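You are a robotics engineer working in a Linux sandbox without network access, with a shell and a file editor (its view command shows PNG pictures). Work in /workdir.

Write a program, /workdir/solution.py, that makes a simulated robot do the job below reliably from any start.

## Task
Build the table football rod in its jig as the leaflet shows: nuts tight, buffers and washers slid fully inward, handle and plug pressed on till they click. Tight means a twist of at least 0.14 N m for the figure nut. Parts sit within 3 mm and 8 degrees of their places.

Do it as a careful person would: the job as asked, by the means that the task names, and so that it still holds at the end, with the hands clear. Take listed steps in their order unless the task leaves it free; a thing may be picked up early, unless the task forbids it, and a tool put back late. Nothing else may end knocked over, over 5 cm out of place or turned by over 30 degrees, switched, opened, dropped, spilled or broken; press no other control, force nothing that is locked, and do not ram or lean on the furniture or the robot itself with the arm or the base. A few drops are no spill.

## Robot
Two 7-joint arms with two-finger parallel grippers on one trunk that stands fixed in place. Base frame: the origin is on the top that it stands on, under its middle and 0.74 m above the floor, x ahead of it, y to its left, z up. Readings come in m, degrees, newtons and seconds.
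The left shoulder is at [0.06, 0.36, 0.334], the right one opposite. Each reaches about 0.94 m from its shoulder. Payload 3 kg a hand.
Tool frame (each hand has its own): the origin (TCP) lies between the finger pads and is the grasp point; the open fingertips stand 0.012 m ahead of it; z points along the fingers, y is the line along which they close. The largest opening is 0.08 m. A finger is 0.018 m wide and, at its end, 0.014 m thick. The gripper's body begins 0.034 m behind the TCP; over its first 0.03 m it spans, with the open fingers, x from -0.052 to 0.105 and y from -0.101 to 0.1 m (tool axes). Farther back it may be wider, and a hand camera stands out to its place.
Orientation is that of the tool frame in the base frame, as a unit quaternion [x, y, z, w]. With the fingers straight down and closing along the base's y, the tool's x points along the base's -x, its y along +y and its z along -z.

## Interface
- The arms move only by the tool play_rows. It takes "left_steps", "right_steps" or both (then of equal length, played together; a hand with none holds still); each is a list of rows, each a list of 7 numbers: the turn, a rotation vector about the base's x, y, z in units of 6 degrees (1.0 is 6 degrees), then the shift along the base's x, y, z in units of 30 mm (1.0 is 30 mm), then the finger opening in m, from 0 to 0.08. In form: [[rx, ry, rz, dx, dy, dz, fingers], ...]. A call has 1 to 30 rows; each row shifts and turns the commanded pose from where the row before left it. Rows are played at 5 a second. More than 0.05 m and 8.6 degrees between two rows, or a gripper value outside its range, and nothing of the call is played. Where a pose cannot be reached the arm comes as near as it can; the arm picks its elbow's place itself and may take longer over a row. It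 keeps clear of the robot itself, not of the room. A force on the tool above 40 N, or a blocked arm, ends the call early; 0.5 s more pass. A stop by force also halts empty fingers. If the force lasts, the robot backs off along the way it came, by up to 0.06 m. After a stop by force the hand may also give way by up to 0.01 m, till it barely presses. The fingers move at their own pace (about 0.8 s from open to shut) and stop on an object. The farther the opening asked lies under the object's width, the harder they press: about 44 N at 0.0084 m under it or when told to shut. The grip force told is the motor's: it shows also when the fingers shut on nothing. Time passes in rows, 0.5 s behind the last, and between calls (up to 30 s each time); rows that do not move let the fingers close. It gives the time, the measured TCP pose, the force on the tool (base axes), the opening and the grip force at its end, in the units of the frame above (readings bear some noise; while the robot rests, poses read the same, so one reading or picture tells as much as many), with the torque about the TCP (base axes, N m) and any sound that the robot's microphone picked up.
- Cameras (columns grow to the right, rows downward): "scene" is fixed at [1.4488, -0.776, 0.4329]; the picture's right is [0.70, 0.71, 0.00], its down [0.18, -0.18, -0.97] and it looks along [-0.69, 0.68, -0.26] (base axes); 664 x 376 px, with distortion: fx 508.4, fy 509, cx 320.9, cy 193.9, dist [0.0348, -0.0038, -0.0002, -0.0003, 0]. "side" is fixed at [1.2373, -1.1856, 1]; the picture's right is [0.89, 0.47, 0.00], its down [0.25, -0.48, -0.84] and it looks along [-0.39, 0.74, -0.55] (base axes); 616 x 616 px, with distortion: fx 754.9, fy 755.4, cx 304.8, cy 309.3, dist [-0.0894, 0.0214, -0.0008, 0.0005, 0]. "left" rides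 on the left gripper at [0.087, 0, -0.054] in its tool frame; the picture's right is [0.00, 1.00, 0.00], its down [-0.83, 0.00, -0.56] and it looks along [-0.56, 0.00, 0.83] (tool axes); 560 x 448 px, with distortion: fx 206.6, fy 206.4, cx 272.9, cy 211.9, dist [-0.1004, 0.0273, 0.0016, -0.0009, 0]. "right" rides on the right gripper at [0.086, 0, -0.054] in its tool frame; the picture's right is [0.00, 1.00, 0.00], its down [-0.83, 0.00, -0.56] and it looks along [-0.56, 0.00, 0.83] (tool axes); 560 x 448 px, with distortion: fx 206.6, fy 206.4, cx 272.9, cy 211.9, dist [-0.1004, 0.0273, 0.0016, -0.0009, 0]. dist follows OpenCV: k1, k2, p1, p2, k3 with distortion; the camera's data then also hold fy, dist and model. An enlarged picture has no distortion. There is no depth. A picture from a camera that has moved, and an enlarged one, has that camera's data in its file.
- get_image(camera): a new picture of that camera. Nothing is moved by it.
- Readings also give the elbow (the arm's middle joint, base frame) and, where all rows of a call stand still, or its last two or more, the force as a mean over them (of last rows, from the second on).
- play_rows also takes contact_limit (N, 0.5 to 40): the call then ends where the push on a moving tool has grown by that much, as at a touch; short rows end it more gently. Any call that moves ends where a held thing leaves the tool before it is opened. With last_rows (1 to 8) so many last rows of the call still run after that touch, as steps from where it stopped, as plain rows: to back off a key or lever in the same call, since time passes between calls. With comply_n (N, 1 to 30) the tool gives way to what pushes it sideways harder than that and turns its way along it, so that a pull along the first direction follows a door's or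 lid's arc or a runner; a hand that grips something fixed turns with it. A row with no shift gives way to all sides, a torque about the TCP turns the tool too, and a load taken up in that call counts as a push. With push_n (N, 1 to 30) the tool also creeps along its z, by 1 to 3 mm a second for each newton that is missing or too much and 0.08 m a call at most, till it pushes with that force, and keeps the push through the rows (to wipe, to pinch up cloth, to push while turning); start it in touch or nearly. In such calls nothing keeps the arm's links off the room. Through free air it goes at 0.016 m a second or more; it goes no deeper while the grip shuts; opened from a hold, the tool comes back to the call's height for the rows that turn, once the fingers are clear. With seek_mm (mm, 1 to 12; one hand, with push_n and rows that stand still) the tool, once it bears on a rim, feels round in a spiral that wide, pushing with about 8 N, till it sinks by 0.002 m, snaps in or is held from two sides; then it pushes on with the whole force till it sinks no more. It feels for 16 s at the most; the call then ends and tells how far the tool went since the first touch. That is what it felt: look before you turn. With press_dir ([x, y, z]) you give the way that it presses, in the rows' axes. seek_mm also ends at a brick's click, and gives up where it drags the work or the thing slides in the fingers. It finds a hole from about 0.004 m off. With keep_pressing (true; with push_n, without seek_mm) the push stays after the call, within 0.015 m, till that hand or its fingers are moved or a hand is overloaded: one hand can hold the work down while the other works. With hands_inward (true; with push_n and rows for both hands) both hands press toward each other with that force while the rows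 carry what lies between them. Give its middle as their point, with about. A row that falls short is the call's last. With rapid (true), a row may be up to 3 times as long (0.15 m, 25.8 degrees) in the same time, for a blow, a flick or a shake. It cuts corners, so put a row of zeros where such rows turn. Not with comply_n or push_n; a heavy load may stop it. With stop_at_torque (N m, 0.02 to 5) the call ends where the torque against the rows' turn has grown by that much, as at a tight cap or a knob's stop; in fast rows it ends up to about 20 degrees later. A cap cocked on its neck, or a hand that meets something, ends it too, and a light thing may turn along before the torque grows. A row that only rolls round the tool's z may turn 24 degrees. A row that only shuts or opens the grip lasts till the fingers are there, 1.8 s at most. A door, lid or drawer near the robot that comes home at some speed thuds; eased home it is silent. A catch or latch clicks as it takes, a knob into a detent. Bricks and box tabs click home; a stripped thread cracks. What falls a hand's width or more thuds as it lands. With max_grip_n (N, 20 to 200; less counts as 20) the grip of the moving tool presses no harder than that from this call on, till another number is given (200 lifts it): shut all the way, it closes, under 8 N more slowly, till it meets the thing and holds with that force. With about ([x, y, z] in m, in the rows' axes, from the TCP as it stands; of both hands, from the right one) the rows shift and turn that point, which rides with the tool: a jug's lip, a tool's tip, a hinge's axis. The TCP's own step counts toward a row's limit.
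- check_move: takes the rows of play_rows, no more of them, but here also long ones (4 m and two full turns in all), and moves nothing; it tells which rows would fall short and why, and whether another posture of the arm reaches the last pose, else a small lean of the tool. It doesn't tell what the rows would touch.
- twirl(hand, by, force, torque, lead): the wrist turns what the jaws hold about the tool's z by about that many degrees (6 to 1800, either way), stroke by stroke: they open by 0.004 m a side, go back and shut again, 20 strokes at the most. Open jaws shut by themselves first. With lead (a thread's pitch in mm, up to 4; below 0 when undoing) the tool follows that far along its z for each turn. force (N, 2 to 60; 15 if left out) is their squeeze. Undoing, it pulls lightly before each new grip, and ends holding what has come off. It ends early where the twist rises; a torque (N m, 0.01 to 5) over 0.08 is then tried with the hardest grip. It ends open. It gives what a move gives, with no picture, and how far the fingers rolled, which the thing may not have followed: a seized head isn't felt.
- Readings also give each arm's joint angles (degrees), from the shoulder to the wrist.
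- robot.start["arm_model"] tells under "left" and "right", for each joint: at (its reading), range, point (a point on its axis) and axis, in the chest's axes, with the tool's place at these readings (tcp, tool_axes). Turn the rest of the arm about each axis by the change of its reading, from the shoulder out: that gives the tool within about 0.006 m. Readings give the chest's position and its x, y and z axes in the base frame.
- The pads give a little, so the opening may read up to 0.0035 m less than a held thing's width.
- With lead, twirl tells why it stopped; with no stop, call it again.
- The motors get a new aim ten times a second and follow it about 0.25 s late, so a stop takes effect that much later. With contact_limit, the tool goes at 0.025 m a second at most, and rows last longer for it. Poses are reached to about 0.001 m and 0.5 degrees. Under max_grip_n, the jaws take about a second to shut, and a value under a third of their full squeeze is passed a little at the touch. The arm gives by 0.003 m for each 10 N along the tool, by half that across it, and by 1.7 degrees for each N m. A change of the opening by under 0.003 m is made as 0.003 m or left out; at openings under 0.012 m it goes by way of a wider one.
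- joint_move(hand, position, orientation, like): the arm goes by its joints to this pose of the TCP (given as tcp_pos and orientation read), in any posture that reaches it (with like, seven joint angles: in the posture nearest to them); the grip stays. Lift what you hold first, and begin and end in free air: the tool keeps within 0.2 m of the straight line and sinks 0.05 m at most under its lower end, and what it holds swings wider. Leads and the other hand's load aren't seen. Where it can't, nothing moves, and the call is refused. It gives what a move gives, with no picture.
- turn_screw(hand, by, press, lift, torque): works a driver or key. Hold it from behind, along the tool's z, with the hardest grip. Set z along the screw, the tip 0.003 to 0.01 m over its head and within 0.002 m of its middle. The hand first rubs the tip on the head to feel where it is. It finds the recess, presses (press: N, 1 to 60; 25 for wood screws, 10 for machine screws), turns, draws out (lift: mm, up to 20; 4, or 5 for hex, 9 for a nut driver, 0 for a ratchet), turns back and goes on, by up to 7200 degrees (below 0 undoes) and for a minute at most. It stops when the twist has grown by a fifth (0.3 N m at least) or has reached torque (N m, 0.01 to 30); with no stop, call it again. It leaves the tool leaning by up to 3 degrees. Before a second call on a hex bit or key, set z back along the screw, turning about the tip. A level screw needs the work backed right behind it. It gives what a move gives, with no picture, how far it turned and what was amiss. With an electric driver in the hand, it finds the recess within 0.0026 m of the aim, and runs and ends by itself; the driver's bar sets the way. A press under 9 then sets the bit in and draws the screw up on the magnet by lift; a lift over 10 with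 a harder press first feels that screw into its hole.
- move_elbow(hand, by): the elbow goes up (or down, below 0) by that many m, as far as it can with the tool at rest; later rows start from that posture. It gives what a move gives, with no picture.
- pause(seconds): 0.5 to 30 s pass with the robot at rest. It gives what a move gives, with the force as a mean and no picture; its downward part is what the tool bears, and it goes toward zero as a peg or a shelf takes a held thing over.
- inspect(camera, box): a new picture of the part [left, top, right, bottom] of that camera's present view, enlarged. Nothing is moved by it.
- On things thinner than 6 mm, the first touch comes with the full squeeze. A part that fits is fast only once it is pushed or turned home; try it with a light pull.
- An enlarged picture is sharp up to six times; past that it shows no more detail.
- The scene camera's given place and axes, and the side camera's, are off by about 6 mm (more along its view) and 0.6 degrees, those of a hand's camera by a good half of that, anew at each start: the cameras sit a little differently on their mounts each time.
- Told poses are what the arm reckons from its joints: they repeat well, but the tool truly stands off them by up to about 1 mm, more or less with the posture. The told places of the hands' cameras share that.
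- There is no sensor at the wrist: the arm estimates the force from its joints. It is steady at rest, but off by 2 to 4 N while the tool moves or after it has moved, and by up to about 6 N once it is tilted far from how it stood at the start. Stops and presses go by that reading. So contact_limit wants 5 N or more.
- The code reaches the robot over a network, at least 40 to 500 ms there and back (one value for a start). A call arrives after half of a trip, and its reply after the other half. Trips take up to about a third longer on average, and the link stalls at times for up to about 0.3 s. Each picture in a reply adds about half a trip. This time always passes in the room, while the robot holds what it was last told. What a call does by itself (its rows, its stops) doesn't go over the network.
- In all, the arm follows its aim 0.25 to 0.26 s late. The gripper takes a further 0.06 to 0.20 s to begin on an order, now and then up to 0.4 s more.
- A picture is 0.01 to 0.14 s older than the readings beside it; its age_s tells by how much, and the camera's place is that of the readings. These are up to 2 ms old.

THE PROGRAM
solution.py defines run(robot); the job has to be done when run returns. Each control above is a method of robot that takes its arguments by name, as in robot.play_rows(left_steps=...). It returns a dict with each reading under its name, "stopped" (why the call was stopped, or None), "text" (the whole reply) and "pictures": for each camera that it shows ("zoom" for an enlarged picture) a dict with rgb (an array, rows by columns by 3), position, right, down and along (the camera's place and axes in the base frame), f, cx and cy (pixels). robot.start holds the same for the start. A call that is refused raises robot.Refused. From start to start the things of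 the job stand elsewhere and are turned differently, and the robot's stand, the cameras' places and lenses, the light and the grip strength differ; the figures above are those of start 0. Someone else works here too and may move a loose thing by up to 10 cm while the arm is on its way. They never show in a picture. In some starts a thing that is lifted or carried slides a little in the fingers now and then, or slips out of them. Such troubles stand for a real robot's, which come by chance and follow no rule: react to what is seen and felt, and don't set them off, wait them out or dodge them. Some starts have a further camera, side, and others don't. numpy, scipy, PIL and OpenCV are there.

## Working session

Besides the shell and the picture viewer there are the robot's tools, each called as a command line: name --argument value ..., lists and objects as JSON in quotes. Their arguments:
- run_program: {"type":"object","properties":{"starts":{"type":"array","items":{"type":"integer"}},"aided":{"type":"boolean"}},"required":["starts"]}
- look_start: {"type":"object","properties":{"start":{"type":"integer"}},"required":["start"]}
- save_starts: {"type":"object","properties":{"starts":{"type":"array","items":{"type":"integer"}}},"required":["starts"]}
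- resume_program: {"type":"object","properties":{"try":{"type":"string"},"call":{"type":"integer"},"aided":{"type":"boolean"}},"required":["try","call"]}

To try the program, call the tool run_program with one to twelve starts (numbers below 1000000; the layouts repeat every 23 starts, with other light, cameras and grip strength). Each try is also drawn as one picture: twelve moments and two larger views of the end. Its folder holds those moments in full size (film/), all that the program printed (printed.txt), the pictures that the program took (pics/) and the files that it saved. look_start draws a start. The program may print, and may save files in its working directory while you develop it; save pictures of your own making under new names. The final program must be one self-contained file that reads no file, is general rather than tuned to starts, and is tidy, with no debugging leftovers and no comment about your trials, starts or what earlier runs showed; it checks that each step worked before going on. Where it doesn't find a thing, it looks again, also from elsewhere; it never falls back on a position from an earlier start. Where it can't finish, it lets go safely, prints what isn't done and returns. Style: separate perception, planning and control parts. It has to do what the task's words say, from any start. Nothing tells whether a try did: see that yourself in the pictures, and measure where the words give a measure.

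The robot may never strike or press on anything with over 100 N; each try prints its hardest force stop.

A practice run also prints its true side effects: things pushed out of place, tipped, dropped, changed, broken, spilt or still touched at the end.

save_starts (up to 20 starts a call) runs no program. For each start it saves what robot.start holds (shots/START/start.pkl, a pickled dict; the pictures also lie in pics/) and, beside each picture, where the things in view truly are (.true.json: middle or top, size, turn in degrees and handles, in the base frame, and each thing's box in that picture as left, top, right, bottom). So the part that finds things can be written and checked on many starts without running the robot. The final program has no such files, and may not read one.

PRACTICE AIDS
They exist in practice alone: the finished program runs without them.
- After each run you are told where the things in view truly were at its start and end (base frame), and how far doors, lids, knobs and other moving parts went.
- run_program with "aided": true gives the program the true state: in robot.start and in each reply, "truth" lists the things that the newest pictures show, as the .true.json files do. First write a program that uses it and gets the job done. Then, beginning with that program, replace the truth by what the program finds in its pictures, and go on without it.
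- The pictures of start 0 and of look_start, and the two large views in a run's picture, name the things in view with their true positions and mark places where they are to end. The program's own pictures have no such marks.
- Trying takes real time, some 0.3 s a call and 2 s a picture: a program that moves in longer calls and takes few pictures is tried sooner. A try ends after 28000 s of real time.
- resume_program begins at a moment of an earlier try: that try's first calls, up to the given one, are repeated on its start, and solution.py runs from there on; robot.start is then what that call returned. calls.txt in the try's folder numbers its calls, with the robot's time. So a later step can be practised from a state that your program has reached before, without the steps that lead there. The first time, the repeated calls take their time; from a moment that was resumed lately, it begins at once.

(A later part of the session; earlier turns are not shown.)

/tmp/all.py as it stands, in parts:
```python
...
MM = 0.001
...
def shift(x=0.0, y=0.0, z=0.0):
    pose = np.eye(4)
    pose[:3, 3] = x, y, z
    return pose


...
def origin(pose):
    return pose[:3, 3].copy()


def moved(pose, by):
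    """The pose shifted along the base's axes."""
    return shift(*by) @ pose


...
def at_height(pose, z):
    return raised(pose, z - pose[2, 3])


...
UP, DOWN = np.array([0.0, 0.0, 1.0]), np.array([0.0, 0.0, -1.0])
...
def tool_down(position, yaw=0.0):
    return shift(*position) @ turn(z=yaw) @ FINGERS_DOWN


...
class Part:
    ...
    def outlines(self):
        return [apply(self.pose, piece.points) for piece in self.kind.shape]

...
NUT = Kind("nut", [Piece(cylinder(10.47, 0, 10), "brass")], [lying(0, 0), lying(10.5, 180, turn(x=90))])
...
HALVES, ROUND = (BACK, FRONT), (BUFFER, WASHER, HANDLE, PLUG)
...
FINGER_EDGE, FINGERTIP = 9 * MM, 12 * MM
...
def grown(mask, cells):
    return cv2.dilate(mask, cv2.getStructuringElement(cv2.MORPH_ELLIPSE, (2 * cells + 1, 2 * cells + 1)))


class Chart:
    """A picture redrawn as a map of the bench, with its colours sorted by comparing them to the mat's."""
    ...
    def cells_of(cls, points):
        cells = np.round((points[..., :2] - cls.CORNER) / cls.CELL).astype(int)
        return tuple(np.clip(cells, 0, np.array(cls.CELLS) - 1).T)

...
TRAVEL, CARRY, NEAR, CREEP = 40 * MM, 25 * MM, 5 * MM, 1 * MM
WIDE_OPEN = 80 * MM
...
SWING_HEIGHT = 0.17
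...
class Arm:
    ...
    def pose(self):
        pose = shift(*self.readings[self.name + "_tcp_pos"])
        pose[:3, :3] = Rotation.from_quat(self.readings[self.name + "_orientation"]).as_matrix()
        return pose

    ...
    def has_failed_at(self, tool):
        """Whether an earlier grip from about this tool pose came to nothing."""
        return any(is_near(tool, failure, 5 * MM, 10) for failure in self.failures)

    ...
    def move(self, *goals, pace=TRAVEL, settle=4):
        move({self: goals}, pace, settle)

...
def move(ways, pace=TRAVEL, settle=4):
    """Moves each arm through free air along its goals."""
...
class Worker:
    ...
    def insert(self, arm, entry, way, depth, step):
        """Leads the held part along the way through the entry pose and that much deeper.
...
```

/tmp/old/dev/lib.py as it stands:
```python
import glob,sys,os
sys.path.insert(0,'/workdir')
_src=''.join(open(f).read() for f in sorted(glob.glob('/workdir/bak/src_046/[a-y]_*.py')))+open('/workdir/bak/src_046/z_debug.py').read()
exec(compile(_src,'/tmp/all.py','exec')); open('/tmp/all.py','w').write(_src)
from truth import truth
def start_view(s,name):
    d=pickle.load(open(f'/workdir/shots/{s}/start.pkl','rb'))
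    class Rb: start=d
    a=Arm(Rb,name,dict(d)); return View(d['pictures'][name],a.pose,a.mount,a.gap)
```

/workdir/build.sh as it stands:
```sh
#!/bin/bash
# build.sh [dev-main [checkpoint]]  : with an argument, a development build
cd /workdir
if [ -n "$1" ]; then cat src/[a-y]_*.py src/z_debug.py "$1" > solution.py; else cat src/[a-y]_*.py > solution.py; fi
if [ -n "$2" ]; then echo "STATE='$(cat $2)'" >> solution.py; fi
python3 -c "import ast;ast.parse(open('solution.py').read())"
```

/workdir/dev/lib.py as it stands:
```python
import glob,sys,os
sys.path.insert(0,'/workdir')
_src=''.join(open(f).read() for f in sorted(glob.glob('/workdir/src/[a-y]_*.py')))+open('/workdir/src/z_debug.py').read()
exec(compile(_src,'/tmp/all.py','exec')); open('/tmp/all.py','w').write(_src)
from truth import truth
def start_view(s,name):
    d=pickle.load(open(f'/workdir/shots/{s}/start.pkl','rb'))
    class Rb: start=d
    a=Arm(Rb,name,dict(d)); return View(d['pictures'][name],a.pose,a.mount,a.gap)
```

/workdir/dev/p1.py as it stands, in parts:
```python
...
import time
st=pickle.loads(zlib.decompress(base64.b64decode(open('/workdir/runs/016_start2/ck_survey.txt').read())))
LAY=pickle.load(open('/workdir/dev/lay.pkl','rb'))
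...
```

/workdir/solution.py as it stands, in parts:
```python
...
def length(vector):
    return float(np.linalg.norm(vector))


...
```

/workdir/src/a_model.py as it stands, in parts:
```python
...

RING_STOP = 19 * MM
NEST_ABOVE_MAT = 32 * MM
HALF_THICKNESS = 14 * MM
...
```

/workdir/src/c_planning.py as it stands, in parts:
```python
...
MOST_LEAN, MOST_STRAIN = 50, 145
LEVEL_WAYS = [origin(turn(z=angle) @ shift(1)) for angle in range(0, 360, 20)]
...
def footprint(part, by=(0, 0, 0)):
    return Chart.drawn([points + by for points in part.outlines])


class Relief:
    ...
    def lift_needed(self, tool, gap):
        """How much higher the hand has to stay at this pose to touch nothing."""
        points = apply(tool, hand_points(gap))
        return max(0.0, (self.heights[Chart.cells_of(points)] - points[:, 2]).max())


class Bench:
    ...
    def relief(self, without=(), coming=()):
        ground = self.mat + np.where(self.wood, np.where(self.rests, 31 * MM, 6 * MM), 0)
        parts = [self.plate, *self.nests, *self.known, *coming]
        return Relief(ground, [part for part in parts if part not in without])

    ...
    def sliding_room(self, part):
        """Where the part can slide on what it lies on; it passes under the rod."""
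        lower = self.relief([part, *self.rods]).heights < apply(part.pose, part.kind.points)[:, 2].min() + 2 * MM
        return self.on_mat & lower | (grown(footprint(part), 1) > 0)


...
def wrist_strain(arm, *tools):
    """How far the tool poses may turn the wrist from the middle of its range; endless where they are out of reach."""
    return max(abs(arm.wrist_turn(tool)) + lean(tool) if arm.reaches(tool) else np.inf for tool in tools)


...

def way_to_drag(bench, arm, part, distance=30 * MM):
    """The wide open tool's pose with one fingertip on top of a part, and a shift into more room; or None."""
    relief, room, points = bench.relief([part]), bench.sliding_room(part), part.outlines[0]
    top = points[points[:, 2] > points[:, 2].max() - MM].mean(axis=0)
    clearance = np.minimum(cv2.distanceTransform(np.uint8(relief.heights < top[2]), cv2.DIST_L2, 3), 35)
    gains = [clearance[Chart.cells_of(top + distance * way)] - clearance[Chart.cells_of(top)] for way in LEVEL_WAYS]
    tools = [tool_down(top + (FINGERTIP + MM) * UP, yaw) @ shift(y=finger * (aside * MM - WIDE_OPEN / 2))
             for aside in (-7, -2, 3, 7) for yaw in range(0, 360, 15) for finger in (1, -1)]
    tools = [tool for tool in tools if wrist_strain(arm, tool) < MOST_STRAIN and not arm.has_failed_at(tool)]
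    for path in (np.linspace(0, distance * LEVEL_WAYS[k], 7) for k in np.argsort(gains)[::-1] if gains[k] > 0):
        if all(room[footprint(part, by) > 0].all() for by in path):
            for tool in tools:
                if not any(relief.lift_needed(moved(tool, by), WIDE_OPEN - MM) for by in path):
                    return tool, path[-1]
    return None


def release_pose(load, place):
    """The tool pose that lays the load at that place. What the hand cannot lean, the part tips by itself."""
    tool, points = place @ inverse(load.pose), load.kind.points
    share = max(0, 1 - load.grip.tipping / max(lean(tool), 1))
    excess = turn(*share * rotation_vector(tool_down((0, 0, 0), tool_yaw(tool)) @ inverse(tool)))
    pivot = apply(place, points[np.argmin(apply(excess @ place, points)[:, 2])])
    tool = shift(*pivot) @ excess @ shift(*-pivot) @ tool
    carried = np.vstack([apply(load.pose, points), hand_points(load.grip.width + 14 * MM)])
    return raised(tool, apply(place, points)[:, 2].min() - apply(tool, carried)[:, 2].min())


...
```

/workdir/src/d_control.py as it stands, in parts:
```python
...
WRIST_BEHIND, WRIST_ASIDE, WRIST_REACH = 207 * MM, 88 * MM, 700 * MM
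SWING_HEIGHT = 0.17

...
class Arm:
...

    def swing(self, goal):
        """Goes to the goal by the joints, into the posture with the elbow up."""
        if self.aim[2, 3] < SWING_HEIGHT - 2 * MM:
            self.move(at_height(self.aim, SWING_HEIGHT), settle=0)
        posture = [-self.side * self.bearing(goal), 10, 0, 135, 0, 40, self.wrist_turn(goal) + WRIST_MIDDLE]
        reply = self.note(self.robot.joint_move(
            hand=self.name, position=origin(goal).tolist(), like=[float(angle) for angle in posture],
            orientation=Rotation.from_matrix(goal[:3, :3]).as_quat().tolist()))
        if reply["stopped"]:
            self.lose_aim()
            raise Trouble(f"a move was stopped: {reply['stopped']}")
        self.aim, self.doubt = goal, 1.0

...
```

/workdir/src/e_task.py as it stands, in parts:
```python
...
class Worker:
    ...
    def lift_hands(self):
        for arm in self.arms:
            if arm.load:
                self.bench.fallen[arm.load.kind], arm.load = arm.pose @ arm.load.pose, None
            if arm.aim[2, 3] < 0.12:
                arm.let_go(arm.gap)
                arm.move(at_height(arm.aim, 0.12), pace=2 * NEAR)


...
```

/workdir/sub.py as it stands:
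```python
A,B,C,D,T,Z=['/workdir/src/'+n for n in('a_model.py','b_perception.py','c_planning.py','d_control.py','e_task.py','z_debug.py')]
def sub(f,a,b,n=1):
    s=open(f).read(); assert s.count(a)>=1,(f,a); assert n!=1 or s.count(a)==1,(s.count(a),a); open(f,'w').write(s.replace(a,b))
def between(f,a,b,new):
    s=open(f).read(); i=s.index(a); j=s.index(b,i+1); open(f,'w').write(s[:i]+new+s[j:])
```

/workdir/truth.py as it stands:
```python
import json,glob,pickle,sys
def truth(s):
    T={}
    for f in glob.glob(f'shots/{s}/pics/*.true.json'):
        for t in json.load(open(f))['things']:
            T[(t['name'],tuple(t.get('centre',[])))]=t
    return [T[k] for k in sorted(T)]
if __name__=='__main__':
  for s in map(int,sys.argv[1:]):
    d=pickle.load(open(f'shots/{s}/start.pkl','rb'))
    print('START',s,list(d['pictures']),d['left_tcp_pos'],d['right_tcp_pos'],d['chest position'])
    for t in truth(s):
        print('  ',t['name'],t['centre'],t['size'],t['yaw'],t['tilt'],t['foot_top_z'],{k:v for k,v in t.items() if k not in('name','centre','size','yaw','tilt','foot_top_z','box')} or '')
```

```bash
cd /workdir && cp -r src bak/src_050 && cat > /tmp/e1.py <<'EOF'
import sys; sys.path.insert(0,'/workdir')
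from sub import *
sub(C,'''        ground = self.mat + np.where(self.wood, np.where(self.rests, 31 * MM, 6 * MM), 0)
''','''        ground = self.mat + np.where(self.wood, np.where(self.rests, 31 * MM, 6 * MM), 0)
        ground[:Chart.cells_of(origin(self.jig) - (LEAFLET_BEHIND_JIG, 0, 0))[0]] = np.inf
''')
sub(A,'''RING_STOP = 19 * MM
''','''LEAFLET_BEHIND_JIG = 265 * MM
RING_STOP = 19 * MM
''')
between(C,'def way_to_drag','def release_pose','''def rolls(part, way):
    """Whether the part lies on its rim so that it would roll off that way."""
    axis = part.pose[:3, 2 if part.kind is NUT else 1]
    return part.kind in (NUT, *ROUND) and abs(axis[2]) < 0.5 and abs(axis @ way) < 0.85


def way_to_drag(bench, arm, part):
    """The wide open tool's pose with one fingertip on top of a part, and a shift into more room; or None."""
    relief, room, points = bench.relief([part]), bench.sliding_room(part), part.outlines[0]
    top = points[points[:, 2] > points[:, 2].max() - MM].mean(axis=0)
    clearance = np.minimum(cv2.distanceTransform(np.uint8(relief.heights < top[2]), cv2.DIST_L2, 3), 35)
    over_edge = grown(np.uint8(relief.heights < points[:, 2].min() - 4 * MM), 2)
    shifts = [distance * MM * way for distance in (30, 20, 12) for way in LEVEL_WAYS if not rolls(part, way)]
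    shifts.sort(key=lambda by: (over_edge[Chart.cells_of(top + by)], -clearance[Chart.cells_of(top + by)]))
    tools = [tool_down(top + (FINGERTIP + MM) * UP, yaw) @ shift(y=finger * (aside * MM - WIDE_OPEN / 2))
             for aside in (-7, -2, 3, 7) for yaw in range(0, 360, 15) for finger in (1, -1)]
    tools = [tool for tool in tools if wrist_strain(arm, tool) < MOST_STRAIN and not arm.has_failed_at(tool)]
    for path in (np.linspace(0, by, 7) for by in shifts):
        if all(room[footprint(part, by) > 0].all() for by in path):
            for tool in tools:
                if not any(relief.lift_needed(moved(tool, by), WIDE_OPEN - MM) for by in path):
                    return tool, path[-1]
    return None


''')
sub(D,'''    def swing(self, goal):
        """Goes to the goal by the joints, into the posture with the elbow up."""
        if self.aim[2, 3] < SWING_HEIGHT - 2 * MM:
            self.move(at_height(self.aim, SWING_HEIGHT), settle=0)
''','''    def rise(self, height, pace=TRAVEL):
        """Goes straight up to that height. An arm that is wound up may fall short, once it is clear of the bench."""
        try:
            if self.aim[2, 3] < height - 2 * MM:
                self.move(at_height(self.aim, height), pace=pace, settle=0)
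        except Trouble:
            if self.aim[2, 3] < LOWEST_SWING:
                raise

    def swing(self, goal):
        """Goes to the goal by the joints, into the posture with the elbow up."""
        self.rise(SWING_HEIGHT)
''')
sub(D,'SWING_HEIGHT = 0.17','SWING_HEIGHT, LOWEST_SWING = 0.17, 0.1')
sub(T,'''                arm.move(at_height(arm.aim, 0.12), pace=2 * NEAR)''','''                arm.rise(0.12, 2 * NEAR)''')
EOF
python3 /tmp/e1.py && cd dev && cat p1.py | head -40; (time python3 p3.py 0 16) 2>&1 | cut -c1-220
```

```text
from lib import *
import time
st=pickle.loads(zlib.decompress(base64.b64decode(open('/workdir/runs/016_start2/ck_survey.txt').read())))
LAY=pickle.load(open('/workdir/dev/lay.pkl','rb'))
class FA:
    def __init__(s,side): s.side=side; s.load=None; s.shoulder=np.array([.06,.36*side,.334])
    failures=[]; has_failed_at=Arm.has_failed_at; reaches=Arm.reaches; bearing=Arm.bearing; wrist_turn=Arm.wrist_turn
    yaw=Arm.yaw
L,R=FA(1),FA(-1)
def arm_at(*poses): return L if sum(p[1,3] for p in poses)>0 else R
def way_in(*a): return next(ways_in(*a),None)
ims=[]
_wo=way_out
def way_out(*a):
    try: return _wo(*a)
    except Trouble: return None
C=np.array([apply(T,(.0175,0,0)) for l in LAY.values() for T in l]); print(C.min(0),C.max(0))
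def gap(a,b):
    A=Chart.drawn(a);Bm=Chart.drawn(b); return cv2.distanceTransform(1-A,cv2.DIST_L2,5)[Bm>0].min()*2
fixed=[o for n,p in st['loose'] if n not in('figure front','rod') for o in Part(KINDS[n],p).outlines]+Part(PLATE,st['jig']).outlines
rest=[box((343,379),(270,290),(9,40))]
print('min gaps',[min(gap(Part(FRONT,T).outlines,o) for l in LAY.values() for T in l) for o in (fixed,rest)],min(gap(Part(FRONT,l[i]).outlines,Part(FRONT,l[i-1]).outlines) for l in LAY.values() for i in range(3)))
rng=np.random.default_rng(0); N=int(sys.argv[1]) if len(sys.argv)>1 else 0
for s in range(23,23+N):
    l=[]
    while len(l)<3:
        T=shift(rng.uniform(C[:,0].min()-.005,C[:,0].max()+.005),rng.uniform(C[:,1].min()-.005,C[:,1].max()+.005),.009)@turn(z=rng.uniform(0,360))@shift(-.0175); o=Part(FRONT,T).outlines
        if np.vstack(o)[:,0].max()<.70 and gap(o,fixed)>14 and gap(o,rest)>1 and all(gap(o,Part(FRONT,U).outlines)>20 for U in l): l.append(T)
    LAY[s]=l
for s in LAY:
    b=Bench(st['jig']); b.on_mat,b.wood=st['on_mat'],st['wood']
    b.loose=[Part(KINDS[n],p) for n,p in st['loose'] if n not in('figure front',)]+[Part(FRONT,T) for T in LAY[s]]
    backs=b.all_of(BACK)
    for k in (0,1): b.loose.remove(backs[k]); b.fitted.append(Part(BACK,b.seat(k)))
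    b.rests|=grown(Chart.drawn(b.all_of(ROD)[0].outlines),12)>0
    out=[];t0=time.time()
    def aside(parts):
        for p in parts:
            arm=arm_at(p.pose); w=way_to_take(b,arm,p,shifting_grips(p.kind))
            if w:
0 [484 -66   0   0] 0s fit (0, 0) yaw0
1 [461 -80   0   0] 2s drag[30 0] yaw90; fit (0, 0) yaw0
1 [488 -53   0   0] 0s drag[ 23 -19] yaw0; fit (0, 0) yaw90
Traceback (most recent call last):
  File "/workdir/dev/p3.py", line 22, in <module>
    arm=arm_at(p.pose); w=w or way_to_take(b,arm,p,shifting_grips(kind))
                               ~~~~~~~~~~~^^^^^^^^^^^^^^^^^^^^^^^^^^^^^^
  File "/tmp/all.py", line 1082, in way_to_take
    for grip, tool, opening in ways_in(bench.relief(), arm, grips, part.pose, later):
                               ~~~~~~~^^^^^^^^^^^^^^^^^^^^^^^^^^^^^^^^^^^^^^^^^^^^^^
  File "/tmp/all.py", line 1058, in ways_in
    for lift, tool, opening in sorted(ways, key=lambda way: round(way[0] / (2 * MM))):
                               ~~~~~~^^^^^^^^^^^^^^^^^^^^^^^^^^^^^^^^^^^^^^^^^^^^^^^^
  File "/tmp/all.py", line 1058, in <lambda>
    for lift, tool, opening in sorted(ways, key=lambda way: round(way[0] / (2 * MM))):
                                                            ~~~~~^^^^^^^^^^^^^^^^^^^
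OverflowError: cannot convert float infinity to integer

real	0m3.521s
user	0m3.006s
sys	0m0.166s
```

```bash
cd /workdir && sed -i 's/(LEAFLET_BEHIND_JIG, 0, 0))\[0\]\] = np.inf/(LEAFLET_BEHIND_JIG, 0, 0))[0]] = LEAFLET_HEIGHT/' src/c_planning.py && sed -i 's/^LEAFLET_BEHIND_JIG = 265 \* MM/LEAFLET_BEHIND_JIG, LEAFLET_HEIGHT = 265 * MM, 400 * MM/' src/a_model.py && cd dev && (time python3 p3.py 0 22) 2>&1 | cut -c1-220; python3 p1.py 2>&1 | cut -c1-200 | tail -26
```

```text
0 [484 -66   0   0] 0s fit (0, 0) yaw0
1 [461 -80   0   0] 2s drag[30 0] yaw90; fit (0, 0) yaw0
1 [488 -53   0   0] 0s drag[ 23 -19] yaw0; fit (0, 0) yaw90
0 [430 -77 180   0] 3s shift (0, 180) yaw0; ->[344 -88 180 0] lean0 air0; shift (0, -134) yaw90; ->[ 504 -280 90 -90] lean30 air0; shift (0, 60) yaw-0; ->[ 504 -280 0 -90] lean30 air2; fit (0, 0) yaw-0
0 [600 -20 180   0] 1s shift (0, 180) yaw45; ->[584 -24 180 45] lean0 air0; shift (0, -134) yaw0; ->[640 -40 90 90] lean30 air0; shift (0, 60) yaw180; ->[640 -40 0 0] lean30 air2; fit (0, 0) yaw90
0 [600 -20  90  40] 0s shift (0, 60) yaw130; ->[600 -16 0 45] lean30 air2; fit (0, 0) yaw45
0 [478 -60   0   0] 0s shift (0, -22) yaw180 out[5. 0.]; ->[552 -64 0 -90] lean22 air0; fit (0, 0) yaw-0
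2 [412  70 180   0] 4s shift (0, 180) yaw0; ->[344 80 180 90] lean0 air0; shift (0, -134) yaw-90; ->[576 176 90 -45] lean30 air0; shift (0, 60) yaw45; ->[ 576 176 0 -135] lean30 air0; fit (0, 0) yaw-0
1 [474  50 180   0] 2s drag[30 0] yaw-105; shift (0, 180) yaw0; ->[552 48 180 90] lean0 air0; shift (0, -134) yaw-0; ->[616 136 90 -45] lean30 air0; shift (0, 60) yaw45; ->[ 616 136 0 -135] lean30 air0; fit (0, 0) yaw-45
0 [509  71 180   0] 1s shift (0, 180) yaw-90; ->[552 72 180 90] lean0 air0; shift (0, -134) yaw-0; ->[616 136 90 -45] lean30 air0; shift (0, 60) yaw45; ->[ 616 136 0 -135] lean30 air0; fit (0, 0) yaw45
2 [ 501 -117   90   63] 1s drag[-9 8] yaw0; drag[12 0] yaw0; drag[-9 8] yaw0; drag[12 0] yaw0; drag[-9 8] yaw0; drag[12 0] yaw0; drag[-9 8] yaw0
2 [413 -95   0   0] 0s fit (0, 0) yaw180
2 [ 451  114   90 -113] 0s STUCK
1 [479  40 180   0] 2s drag[28 10] yaw15; shift (0, 180) yaw-90; ->[552 48 180 90] lean0 air0; shift (0, -134) yaw-0; ->[616 136 90 -45] lean30 air0; shift (0, 60) yaw45; ->[ 616 136 0 -135] lean30 air0; fit (0, 0) yaw-4
1 [424  48  90 112] 1s drag[-20 0] yaw0; drag[9 8] yaw0; drag[-12 0] yaw0; drag[9 8] yaw0; drag[-12 0] yaw0; drag[9 8] yaw0; drag[-9 -8] yaw0
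2 [461  88   0   0] 2s drag[30 0] yaw-90; fit (0, 0) yaw0
1 [504 -70 180   0] 1s shift (0, -134) yaw0; ->[ 600 -160 90 -135] lean30 air0; shift (0, 60) yaw-45; ->[ 600 -160 0 -90] lean30 air-0; fit (0, 0) yaw45
2 [419  75   0   0] 0s fit (0, 0) yaw0
0 [435  85   0   0] 0s drag[-30 0] yaw60; fit (0, 0) yaw90
1 [446 -89  90 -73] 1s drag[-30 0] yaw75; drag[9 8] yaw0; shift (0, 60) yaw17; ->[352 -80 0 -90] lean30 air0; fit (0, 0) yaw-0
1 [ 434 -113  180    0] 3s drag[-28 10] yaw90; shift (0, 180) yaw0; ->[ 344 -104 180 0] lean0 air0; shift (0, -134) yaw90; ->[ 504 -280 90 -90] lean30 air0; shift (0, 60) yaw-0; ->[ 504 -280 0 -90] lean30 air2; fit (0, 0
1 [ 431 -103  180    0] 4s drag[-23 19] yaw75; shift (0, 180) yaw0; ->[344 -88 180 0] lean0 air0; shift (0, -134) yaw90; ->[ 504 -280 90 -90] lean30 air0; shift (0, 60) yaw-0; ->[ 504 -280 0 -90] lean30 air2; fit (0, 0) 

real	0m29.826s
user	0m28.268s
sys	0m0.191s
[0.39 0.15 0.01] [0.66 0.4  0.01]
min gaps [np.float32(16.0), np.float32(0.0)] 25.5752
0 0.5s move g1.0 s0 z13 [450. 344. 157.]->[416. 376.  90.]; move g1.0 s0 z13 [616. 183. 115.]->[616. 184.  45.]; |; L14; L14; L14
1 0.3s |; L14; L14; out[ 7. 39.]; L14
2 0.9s move g1.0 s0 z13 [514. 305. -82.]->[520. 304.   0.]; |; L14; L14; move g1.0 s0 z20 [389. 312. -79.]->[368. 344. -45.]; L14
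3 0.5s move g1.0 s0 z13 [ 460.  252. -157.]->[536. 264.   0.]; |; L14; L14; L14
4 0.7s out[15.  0.]; move g1.0 s0 z13 [402. 226.  -7.]->[440. 400.  45.]; out[5. 0.]; move g1.0 s0 z13 [ 445.  323. -163.]->[512. 360.  45.]; |; L14; L14; L14
5 0.3s move g1.0 s0 z13 [522. 296. 105.]->[520. 296.   0.]; |; R14; L14; L14
6 0.4s move g1.0 s0 z13 [462. 246.  64.]->[520. 264.   0.]; |; L14; L14; L14
7 0.3s move g1.0 s0 z13 [451. 357.  94.]->[416. 376.  90.]; |; L14; L14; L14
8 0.4s move g17.5 s0 z13 [443. 218.  14.]->[520. 272.   0.]; |; L14; L14; L14
9 0.3s move g1.0 s0 z13 [513. 297. 142.]->[520. 296.   0.]; |; L14; L14; L14
10 0.3s move g1.0 s0 z13 [ 467.  257. -149.]->[520. 264.   0.]; |; L14; L14; L14
11 0.5s move g70.0 s0 z13 [395. 310. -75.]->[400. 408.   0.]; move g1.0 s0 z13 [579. 226. 173.]->[576. 224.   0.]; |; L14; L14; L14
12 0.6s move g1.0 s0 z13 [445. 316. 103.]->[416. 376.  90.]; move g1.0 s0 z13 [510. 305.  70.]->[520. 320.   0.]; |; L14; L14; L14
13 0.5s move g1.0 s0 z13 [ 443.  366. -127.]->[440. 400.  45.]; move g1.0 s0 z13 [613. 204. -83.]->[616. 208.  45.]; |; L14; L14; L14
14 0.6s move g1.0 s0 z13 [ 501.  241. -173.]->[544. 280.  45.]; |; L14; L14; out[-38.  14.]; L14
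15 0.6s move g1.0 s0 z13 [432. 246. -17.]->[536. 240.   0.]; move g1.0 s0 z13 [496. 333. 125.]->[512. 360.  45.]; |; L14; L14; L14
16 0.3s move g1.0 s0 z13 [ 475.  288. -123.]->[512. 360.  45.]; |; L14; L14; L14
17 0.3s move g1.0 s0 z13 [524. 385. -91.]->[528. 408.   0.]; |; L14; L14; L14
18 0.5s move g1.0 s0 z13 [460. 271. 158.]->[520. 296.   0.]; move g1.0 s0 z13 [452. 383.  13.]->[440. 400.  45.]; |; L14; L14; L14
19 0.7s move g-14.0 s0 z17 [407. 251. 100.]->[416. 376.  90.]; move g1.0 s0 z13 [491. 305. -27.]->[520. 264.   0.]; |; L14; L14; L14
20 0.5s out[15.  0.]; move g1.0 s0 z13 [434. 309. 156.]->[416. 376.  90.]; |; L14; L14; L14
21 0.4s move g1.0 s0 z13 [469. 256.  54.]->[520. 272.   0.]; |; L14; L14; L14
22 0.6s move g1.0 s0 z13 [ 440.  352. -117.]->[440. 400.  45.]; move g1.0 s0 z13 [501. 265.  87.]->[520. 264.   0.]; |; L14; L14; L14
```

```bash
cd /workdir && cat > /tmp/e2.py <<'EOF'
import sys; sys.path.insert(0,'/workdir')
from sub import *
sub(C,'''    shifts = [distance * MM * way for distance in (30, 20, 12) for way in LEVEL_WAYS if not rolls(part, way)]
    shifts.sort(key=lambda by: (over_edge[Chart.cells_of(top + by)], -clearance[Chart.cells_of(top + by)]))
''','''    ends = [(Chart.cells_of(top + by), by) for distance in (30, 20, 12) for by in distance * MM * np.array(LEVEL_WAYS)]
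    ends.sort(key=lambda end: (rolls(part, end[1]), over_edge[end[0]], -clearance[end[0]]))
''')
sub(C,'for path in (np.linspace(0, by, 7) for by in shifts):','for path in (np.linspace(0, by, 7) for _, by in ends):')
sub(C,'''def rolls(part, way):
    """Whether the part lies on its rim so that it would roll off that way."""''','''def rolls(part, by):
    """Whether the part lies on its rim so that this shift would set it rolling."""''')
sub(C,'abs(axis @ way) < 0.85','abs(axis @ by) < 0.85 * length(by)')
EOF
python3 /tmp/e2.py && (cd dev && python3 p3.py 0 15 | cut -c1-150 | tail -6) && ./build.sh dev/nutloop.py runs/047_start146/ck_419.txt && echo "SEED, TRIALS = 1, 9" >> solution.py
```

```text
0 [509  71 180   0] 1s shift (0, 180) yaw-90; ->[552 72 180 90] lean0 air0; shift (0, -134) yaw-0; ->[616 136 90 -45] lean30 air0; shift (0, 60) yaw45
2 [ 501 -117   90   63] 1s drag[-9 8] yaw0; drag[12 0] yaw0; drag[-9 8] yaw0; drag[12 0] yaw0; drag[-9 8] yaw0; drag[12 0] yaw0; drag[-9 8] yaw0
2 [413 -95   0   0] 0s fit (0, 0) yaw180
2 [ 451  114   90 -113] 1s STUCK
1 [479  40 180   0] 2s drag[28 10] yaw15; shift (0, 180) yaw-90; ->[552 48 180 90] lean0 air0; shift (0, -134) yaw-0; ->[616 136 90 -45] lean30 air0; 
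1 [424  48  90 112] 1s drag[-20 0] yaw0; drag[9 8] yaw0; drag[-12 0] yaw0; drag[9 8] yaw0; drag[-12 0] yaw0; drag[9 8] yaw0; drag[-9 -8] yaw0
```

resume_program --try "047_start146" --call 449

```text
start 146: the program ran to its end; ended at 1175 s after 217 calls; force stops 0; side effects: fr front1 is still touched; picture: runs/051_start146/film.png
truly, at the start (base frame, m): figure back middle [0.62, -0.225, 0.028], turned 90.0 degrees; figure front middle [0.62, 0.165, 0.016], turned 90.0 degrees; figure back middle [0.62, -0.155, 0.028], turned 90.0 degrees; figure front middle [0.627, 0.236, 0.016], turned -79.0 degrees; figure back middle [0.62, -0.085, 0.028], turned 90.0 degrees; figure front middle [0.46, 0.222, 0.016], turned 104.0 degrees; football rod middle [0.361, 0.065, 0.035], turned 180.0 degrees; rod buffer middle [0.651, -0.315, 0.022], turned 180.0 degrees; rod washer middle [0.578, -0.315, 0.022], turned 0.0 degrees; rod buffer middle [0.581, 0.445, 0.022], turned 180.0 degrees; rod washer middle [0.578, 0.375, 0.022], turned 0.0 degrees; figure nut middle [0.66, 0.01, 0.014], turned 90.0 degrees; figure nut middle [0.66, 0.06, 0.014], turned 90.0 degrees; figure nut middle [0.66, 0.11, 0.014], turned 90.0 degrees; rod handle middle [0.651, 0.43, 0.025], turned 180.0 degrees; handle plug middle [0.596, 0.081, 0.022], turned -124.0 degrees
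truly, at the end (base frame, m): figure back middle [0.473, -0.155, 0.06], turned 90.0 degrees; figure front middle [0.473, -0.155, 0.062], turned 90.0 degrees; figure back middle [0.473, -0.005, 0.06], turned 90.0 degrees; figure front middle [0.474, -0.004, 0.062], turned 90.0 degrees; figure back middle [0.473, 0.145, 0.06], turned 90.0 degrees; figure front middle [0.473, 0.145, 0.062], turned 90.0 degrees; football rod middle [0.455, 0.05, 0.055], turned 0.0 degrees; rod buffer middle [0.651, -0.315, 0.022], turned 180.0 degrees; rod washer middle [0.578, -0.315, 0.022], turned 0.0 degrees; rod buffer middle [0.581, 0.445, 0.022], turned 180.0 degrees; rod washer middle [0.578, 0.375, 0.022], turned 0.0 degrees; figure nut middle [0.344, -0.087, 0.014], turned 172.0 degrees; figure nut middle [0.66, 0.06, 0.014], turned 90.0 degrees; figure nut middle [0.66, 0.11, 0.014], turned 90.0 degrees; rod handle middle [0.651, 0.43, 0.025], turned 180.0 degrees; handle plug middle [0.596, 0.081, 0.022], turned -129.0 degrees
trial 0: no nut can be gripped
trial 0: no nut can be gripped
trial 0: the fingers met something on the way to the nut
trial 0: the fingers met something on the way to the nut
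trial 0: the fingers met something on the way to the nut
trial 0: the fingers met something on the way to the nut
FAILED 0
```

```bash
cd /workdir && grep -v "^ *File\|^   *[~^]\|Traceback\|^ *$\|^       \|run_path" runs/051_start146/log.txt | cut -c1-200 | head -90
```

```text
  candidate nut [660.4   11.43] -> None 0.0 fit 157
  candidate nut [426.62 -71.45] -> None 0.14 fit 161
   closer nut [428.66 -91.3    8.19   0.     0.     0.  ] -> [430.53 -73.33  22.83  48.58   0.    -7.4 ] share 0.62 7.3s v206 fit162
jig [456.19  -5.17  40.19   0.     0.    -0.12]
  handle 650.9,428.0,-0; plug 596.1,79.7,0; nut 660.3,109.5,0; buffer 581.7,443.2,0; washer 578.9,373.6,-0; buffer 651.8,-314.9,0; washer 578.9,-315.0,0; nut 660.8,61.7,1; nut 430.5,-73.3,-7 t49
trial 0: no nut can be gripped
  candidate nut [430.53 -73.33] -> None 0.4 fit 171
  candidate nut [426.62 -71.46] -> None 0.15 fit 173
  candidate washer [ 701.01 -126.3 ] -> None 0.2 fit 174
   closer nut [428.66 -91.31   8.19   0.     0.     0.  ] -> None share 0.01 7.2s v222 fit175
   closer nut [467.49  -5.47   8.19   0.     0.     0.  ] -> None share 0.09 6.5s v224 fit176
   closer nut [426.62 -71.46   8.19   0.     0.     0.  ] -> None share 0.06 6.7s v226 fit177
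   closer nut [467.49 147.23   8.19   0.     0.     0.  ] -> [446.3  142.12   4.5   70.8    0.    89.99] share 0.50 5.7s v228 fit178
jig [456.19  -5.17  40.19   0.     0.    -0.12]
  handle 651.7,427.4,-0; plug 596.5,78.9,0 t3; nut 660.7,108.9,0; buffer 582.4,443.0,-0; washer 579.5,373.4,-0; buffer 651.9,-314.5,0; washer 579.1,-314.6,0; nut 661.0,62.3,0; nut 446.3,142.1,90 t71
trial 0: no nut can be gripped
  candidate nut [446.3  142.12] -> None 0.03 fit 185
  candidate nut [426.63 -71.45] -> None 0.17 fit 189
   closer nut [428.67 -89.26   8.19   0.     0.     0.  ] -> [ 429.94  -77.26   31.2  -178.06    0.    -91.5 ] share 0.92 6.1s v243 fit190
jig [456.19  -5.17  40.19   0.     0.    -0.12]
  handle 651.2,428.3,-0; plug 596.3,79.4,0; nut 660.6,109.2,-0; buffer 581.9,443.3,-0; washer 579.2,373.6,-0; buffer 651.9,-314.8,0; washer 579.1,-315.2,0; nut 659.7,61.5,-0; nut 429.9,-77.3,-92 t178
   confirm nut [ 430.39  -77.43   31.2  -178.07    0.    -91.5 ] True share 0.94 fit191
   feel right at [430.7 -77.5  35.4] short [-0.26  0.07 -0.37] F [-0.2 -1.4  0.4] 
   took nut (0, 0, 5) slant (0, 180) tool [430.45 -77.46  50.   180.     1.93 178.5 ] lean 2 held [  0.18   0.     3.83  -0.     0.   -89.67] gap 19.9
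   load [344.38 -88.42  59.14 178.3   -0.11  -0.34] held [  0.42   0.03   3.76  -1.7   -0.06 -89.66] gap 19.9 F [-0.4 -0.1  0.8] share 1.00 fit192
   [522 play_rows t=962.7] stopped in row 11 (right hand): touch; 
   feel right at [343.8 -87.5  23.3] short [ 0.23 -0.19 -1.33] F [ 0.  -0.1  1.6] STOP
   closer nut [344.   -88.    18.19 180.     0.     0.  ] -> [343.93 -87.1   18.21 180.    -0.    -0.  ] share 0.92 6.9s v248 fit194
   confirm nut [ 343.87  -86.71   18.22 -180.     -0.     -0.  ] False share 0.92 fit194
   laid down at [344.   -88.    18.19 180.     0.     0.  ]
   confirm nut [ 343.58  -86.93   18.21 -180.     -0.     -0.  ] True share 0.74 fit195
   [533 play_rows t=990.5] stopped in row 9 (right hand): touch; 
   feel right at [343.8 -84.   36.5] short [ -0.22  -0.41 -11.56] F [-1.  -0.3  0. ] STOP
trial 0: the fingers met something on the way to the nut
jig [456.19  -5.17  40.19   0.     0.    -0.12]
  handle 651.3,427.8,-0; plug 596.3,79.6,0 t3; nut 660.5,109.4,-0; buffer 582.2,443.2,0; washer 579.4,373.4,-0; buffer 651.2,-314.2,0; washer 578.5,-314.5,0; nut 343.1,-86.6,-114 t180; nut 660.3,62.2,
   closer nut [ 343.08  -86.57   18.22 -180.     -0.     -0.  ] -> [ 343.81  -87.37   18.24 -180.     -0.     -0.  ] share 0.92 7.4s v264 fit207
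   confirm nut [ 343.62  -87.14   18.22 -180.     -0.     -0.  ] False share 0.92 fit207
   not taken
   confirm nut [ 343.42  -86.89   18.25 -180.     -0.     -0.  ] True share 0.73 fit208
   [567 play_rows t=1052.7] stopped in row 10 (right hand): touch; 
   feel right at [343.6 -83.8  34.2] short [-0.18 -0.57 -9.27] F [-0.3 -0.5 -0.2] STOP
trial 0: the fingers met something on the way to the nut
jig [456.19  -5.17  40.19   0.     0.    -0.12]
  handle 651.1,427.8,-0; plug 595.9,79.3,0 t4; nut 660.2,109.0,-0; buffer 581.9,443.1,-0; washer 579.1,373.5,-0; buffer 651.8,-314.4,0; washer 579.0,-314.7,0; nut 343.6,-87.1,-140 t180; nut 660.4,61.9
   closer nut [ 343.65  -87.08   18.25 -180.     -0.01   -0.  ] -> [ 344.02  -86.98   18.28 -180.     -0.01   -0.  ] share 0.93 7.3s v280 fit220
   confirm nut [ 343.8   -86.69   18.26 -180.     -0.01   -0.  ] False share 0.93 fit220
   not taken
   confirm nut [ 343.7   -87.03   18.28 -180.     -0.01   -0.  ] True share 0.74 fit221
   [601 play_rows t=1113.0] stopped in row 11 (right hand): touch; 
   feel right at [343.6 -84.4  32.6] short [ 0.1  -0.11 -7.67] F [-0.6  0.2 -0.4] STOP
trial 0: the fingers met something on the way to the nut
  candidate washer [701.01 480.91] -> None 0.0 fit 228
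jig [456.19  -5.17  40.19   0.     0.    -0.12]
  handle 651.3,428.1,-0; plug 596.1,79.2,0 t3; nut 660.4,109.0,0; buffer 582.0,443.2,-0; washer 579.2,373.4,-0; buffer 651.4,-314.4,0; washer 578.6,-314.6,0; nut 343.3,-86.3,-121 t180; nut 660.5,62.0,
   closer nut [ 343.27  -86.31   18.28 -180.     -0.01   -0.  ] -> [ 343.64  -87.23   18.29 -180.     -0.01   -0.  ] share 0.92 6.9s v297 fit234
   confirm nut [ 343.62  -86.59   18.29 -179.99   -0.01   -0.  ] False share 0.92 fit234
   not taken
   confirm nut [ 343.71  -86.83   18.3  -180.     -0.01   -0.  ] True share 0.75 fit235
   [636 play_rows t=1174.8] stopped in row 11 (right hand): touch; 
   feel right at [343.8 -83.8  31.2] short [-0.09 -0.52 -6.28] F [-2.  -2.1  0.7] STOP
trial 0: the fingers met something on the way to the nut
FAILED 0
```

```bash
cd /workdir && cat dev/views.py | head -20; python3 dev/views.py 051_146 3 450 v205 v206 fit162 v221 v222 v242 v243 v227 v228
```

```text
# views.py run cols width names... : montage of saved views / fits into m.png
import sys; sys.path.insert(0,'/workdir/dev')
from lib import *
R=sorted(glob.glob('/workdir/runs/'+sys.argv[1].replace('_','_start')+('' if '_' in sys.argv[1] else '*')))[0]; cols,w=int(sys.argv[2]),int(sys.argv[3]); h=w*4//5; ims=[]
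for n in sys.argv[4:]:
    f=sorted(glob.glob(f'{R}/{n}*'))[0]
    im=load_view(f).rgb[:,:,::-1] if f.endswith('pkl') else cv2.imread(f)
    im=cv2.resize(im,(w,h),interpolation=cv2.INTER_AREA if im.shape[1]>w else cv2.INTER_CUBIC); cv2.putText(im,n,(4,h-6),0,.45,(0,255,255),1); ims.append(im)
ims+=[ims[0]*0]*(-len(ims)%cols)
cv2.imwrite('/workdir/m.png',np.vstack([np.hstack(ims[i:i+cols]) for i in range(0,len(ims),cols)]))
```

View /workdir/m.png

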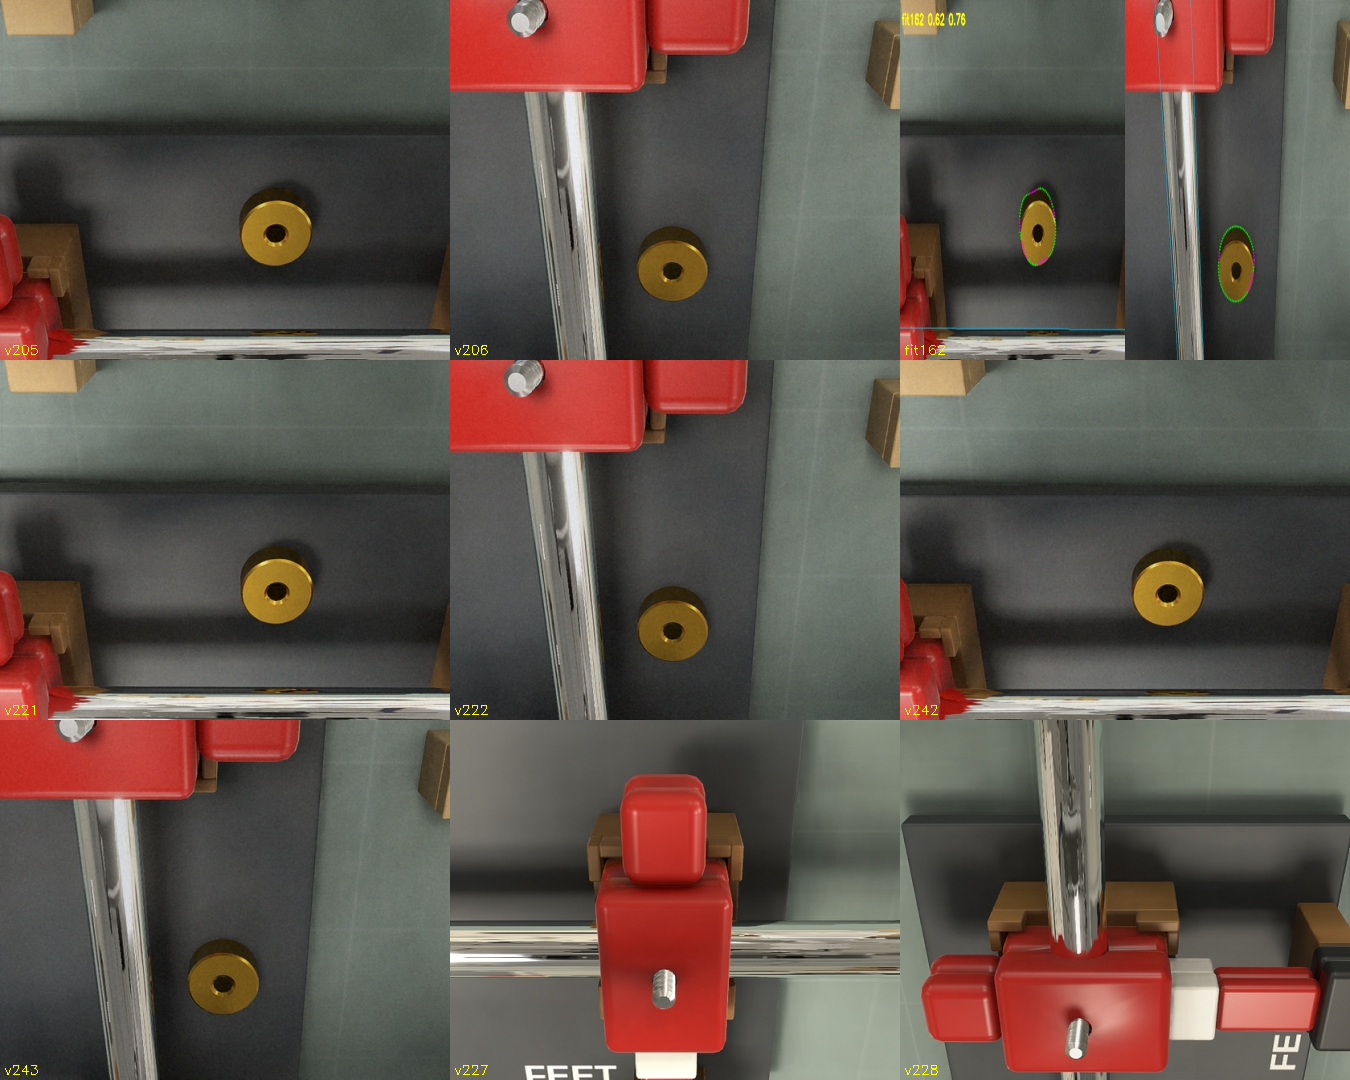

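```bash
cd /workdir && cat dev/lib.py; grep -n "== nut 1" -A32 runs/038_start*/log.txt | head -45 | cut -d/ -f3- | cut -c1-190; ls -d runs/038* runs/03[0-7]* | tr '\n' ' '
```

```text
import glob,sys,os
sys.path.insert(0,'/workdir')
_src=''.join(open(f).read() for f in sorted(glob.glob('/workdir/src/[a-y]_*.py')))+open('/workdir/src/z_debug.py').read()
exec(compile(_src,'/tmp/all.py','exec')); open('/tmp/all.py','w').write(_src)
from truth import truth
def start_view(s,name):
    d=pickle.load(open(f'/workdir/shots/{s}/start.pkl','rb'))
    class Rb: start=d
    a=Arm(Rb,name,dict(d)); return View(d['pictures'][name],a.pose,a.mount,a.gap)
log.txt:76:== nut 1 (call 241 t 398.9 v85 fit66)
log.txt-77-   measure nut [659.88   9.8    8.94   0.01  -0.    -0.84] d [-1.75 -0.12  0.01  0.01 -0.   -0.72] share 0.92 fit67
log.txt-78-   feel right at [660.1   9.9  23.5] short [-0.22 -0.1  -0.06] F [ 1.3  1.  -1.7] 
log.txt-79-   measure figure [ 455.25 -154.83   54.68   -0.01    0.01   -0.18] d [-0.1  -0.01 -0.25 -0.01  0.01 -0.27] share 1.00 fit68
log.txt-80-   load [ 454.92 -155.05   85.03    0.26   -0.1     0.17] held [   0.25    0.08   14.27 -179.74    0.1   -90.  ] gap 20.3 F [ 0.7  1.7 -2.1] share 0.19 fit74
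log.txt-81-   feel right at [ 455.6 -154.5   87.8] short [-0.25 -0.02  0.45] F [ 0.2  0.3 -0.7] 
log.txt-82-   load [ 455.47 -154.82   73.55    0.3     0.03    0.17] held [   0.32    0.09   14.25 -179.7     0.13  -90.01] gap 20.3 F [ 0.2  0.3 -0.7] share 0.15 fit80
log.txt-83-== tightening nut 1 (call 259 t 430.9 v89 fit80)
log.txt-84-   measure nut [ 455.65 -154.9    73.68    0.21   -0.03    0.  ] d [ 0.3  -0.08  0.76  0.21 -0.03  0.  ] share 0.72 fit81
log.txt-85-   [262 twirl t=498.1] fingers rolled: 1110.0 | strokes: 7
log.txt-86-   measure nut [ 455.4  -154.85   71.26    0.12   -0.06    0.04] d [-0.24  0.05 -2.43 -0.09 -0.03  0.03] share 0.92 fit82
log.txt-87-   [265 twirl t=561.2] fingers rolled: 890.0 | strokes: 6
log.txt-88-   measure nut [ 455.91 -154.74   69.24    0.1    -0.01    0.05] d [ 0.51  0.11 -2.01 -0.03  0.05  0.01] share 0.91 fit83
log.txt-89-   [268 twirl t=596.1] fingers rolled: 185.0 | strokes: 4 | stopped: the twist at the wrist rose to the torque asked for
log.txt-90-   measure nut [ 455.23 -155.04   68.41    0.21   -0.05    0.05] d [-0.68 -0.31 -0.84  0.11 -0.04  0.  ] share 0.89 fit84
log.txt-91-   [271 twirl t=609.3] fingers rolled: 2.0 | strokes: 2 | stopped: the twist at the wrist rose to the torque asked for
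log.txt-92-   measure nut [ 455.12 -155.12   68.56    0.19    0.06   -0.07] d [-0.11 -0.07  0.15 -0.01  0.11 -0.11] share 0.89 fit85
log.txt-93-== nut 2 (call 273 t 611.5 v94 fit85)
log.txt-94-   measure nut [659.98  60.72   8.91   0.    -0.     0.03] d [-1.82  0.81 -0.02  0.    0.   -0.34] share 0.91 fit86
log.txt-95-   feel left at [659.5  60.8  23.1] short [ 0.48 -0.08  0.31] F [2.1 0.3 0.6] 
log.txt-96-   measure figure [455.41  -3.87  54.51   0.     0.03   0.03] d [ 0.29  0.95 -0.42  0.    0.03 -0.06] share 0.97 fit87
log.txt-97-   load [455.28  -4.39  84.4    0.28  -0.08  -0.16] held [  -0.23    0.08   14.4  -179.88    0.08   90.  ] gap 20.3 F [3.2 0.4 0.9] share 1.00 fit88
log.txt-98-   feel left at [455.3  -3.7  87.7] short [0.04 0.09 0.51] F [ 1.5 -0.9 -0.8] 
log.txt-99-   load [455.38  -3.84  73.35   0.13  -0.1   -0.16] held [  -0.1     0.08   14.35 -179.71    0.1    90.  ] gap 20.3 F [ 1.5 -0.9 -0.8] share 1.00 fit89
log.txt-100-== tightening nut 2 (call 291 t 641.5 v98 fit89)
log.txt-101-   measure nut [455.46  -4.31  73.06  -0.29  -0.03  -0.08] d [ 0.35  0.51  0.14 -0.29 -0.03 -0.08] share 0.91 fit90
log.txt-102-   [294 twirl t=706.9] fingers rolled: 1080.0 | strokes: 7
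log.txt-103-   measure nut [454.44  -4.66  70.57   0.09  -0.06  -0.16] d [-1.02 -0.35 -2.49  0.38 -0.03 -0.08] share 0.80 fit91
log.txt-104-   [297 twirl t=767.7] fingers rolled: 900.0 | strokes: 6
log.txt-105-   measure nut [454.43  -4.91  68.69   0.31  -0.03  -0.17] d [-0.01 -0.25 -1.87  0.22  0.03 -0.01] share 0.81 fit92
log.txt-106-   [300 twirl t=803.0] fingers rolled: 202.0 | strokes: 4 | stopped: the twist at the wrist rose to the torque asked for
log.txt-107-   measure nut [454.86  -4.49  68.21   0.06   0.1   -0.19] d [ 0.43  0.42 -0.48 -0.24  0.13 -0.02] share 0.95 fit93
log.txt-108-   [303 twirl t=816.3] fingers rolled: 3.0 | strokes: 2 | stopped: the twist at the wrist rose to the torque asked for
--
log.txt:79:== nut 1 (call 240 t 413.1 v85 fit61)
log.txt-80-   measure nut [659.97   9.46   8.88   0.    -0.    -1.01] d [-0.5   1.16  0.01  0.01 -0.   -1.41] share 0.88 fit62
log.txt-81-   feel right at [660.1   9.5  23. ] short [-0.13 -0.04  0.38] F [-0.5 -0.3 -0.9] 
log.txt-82-   measure figure [ 455.05 -156.29   54.62   -0.01   -0.     -0.14] d [ 0.28 -1.12 -0.25 -0.01 -0.   -0.13] share 0.96 fit63
log.txt-83-   load [ 455.12 -156.46   84.82   -0.03   -0.23    0.16] held [   0.24    0.2    14.18 -179.95    0.15  -90.  ] gap 20.0 F [-0.6 -0.6 -1.4] share 0.83 fit64
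log.txt-84-   feel right at [ 455.2 -156.1   88.4] short [ 0.09  0.06 -0.29] F [-1.3  0.5 -0.3] 
log.txt-85-   load [ 455.02 -156.45   74.26    0.14   -0.25    0.16] held [   0.33    0.2    14.14 -179.78    0.17  -90.  ] gap 20.0 F [-1.3  0.5 -0.3] share 0.84 fit65
log.txt-86-== tightening nut 1 (call 258 t 446.1 v89 fit65)
log.txt-87-   measure nut [ 454.73 -155.79   73.19    0.43   -0.     -0.02] d [-0.04 -0.61  0.32  0.43 -0.   -0.02] share 0.76 fit66
log.txt-88-   [261 twirl t=513.1] fingers rolled: 1110.0 | strokes: 7
log.txt-89-   measure nut [ 455.06 -155.45   70.81    0.14    0.09   -0.  ] d [ 0.33  0.34 -2.38 -0.29  0.1   0.02] share 0.90 fit67
runs/030_start2 runs/031_start2 runs/032_start2 runs/033_start2 runs/034_start2 runs/035_start2 runs/036_start2 runs/037_start25 runs/037_start3 runs/037_start4 runs/037_start5 runs/038_start10 runs/038_start11 runs/038_start12 runs/038_start13 runs/038_start14 runs/038_start20 runs/038_start27 runs/038_start48 runs/038_start6 runs/038_start7 runs/038_start8 runs/038_start9 
```

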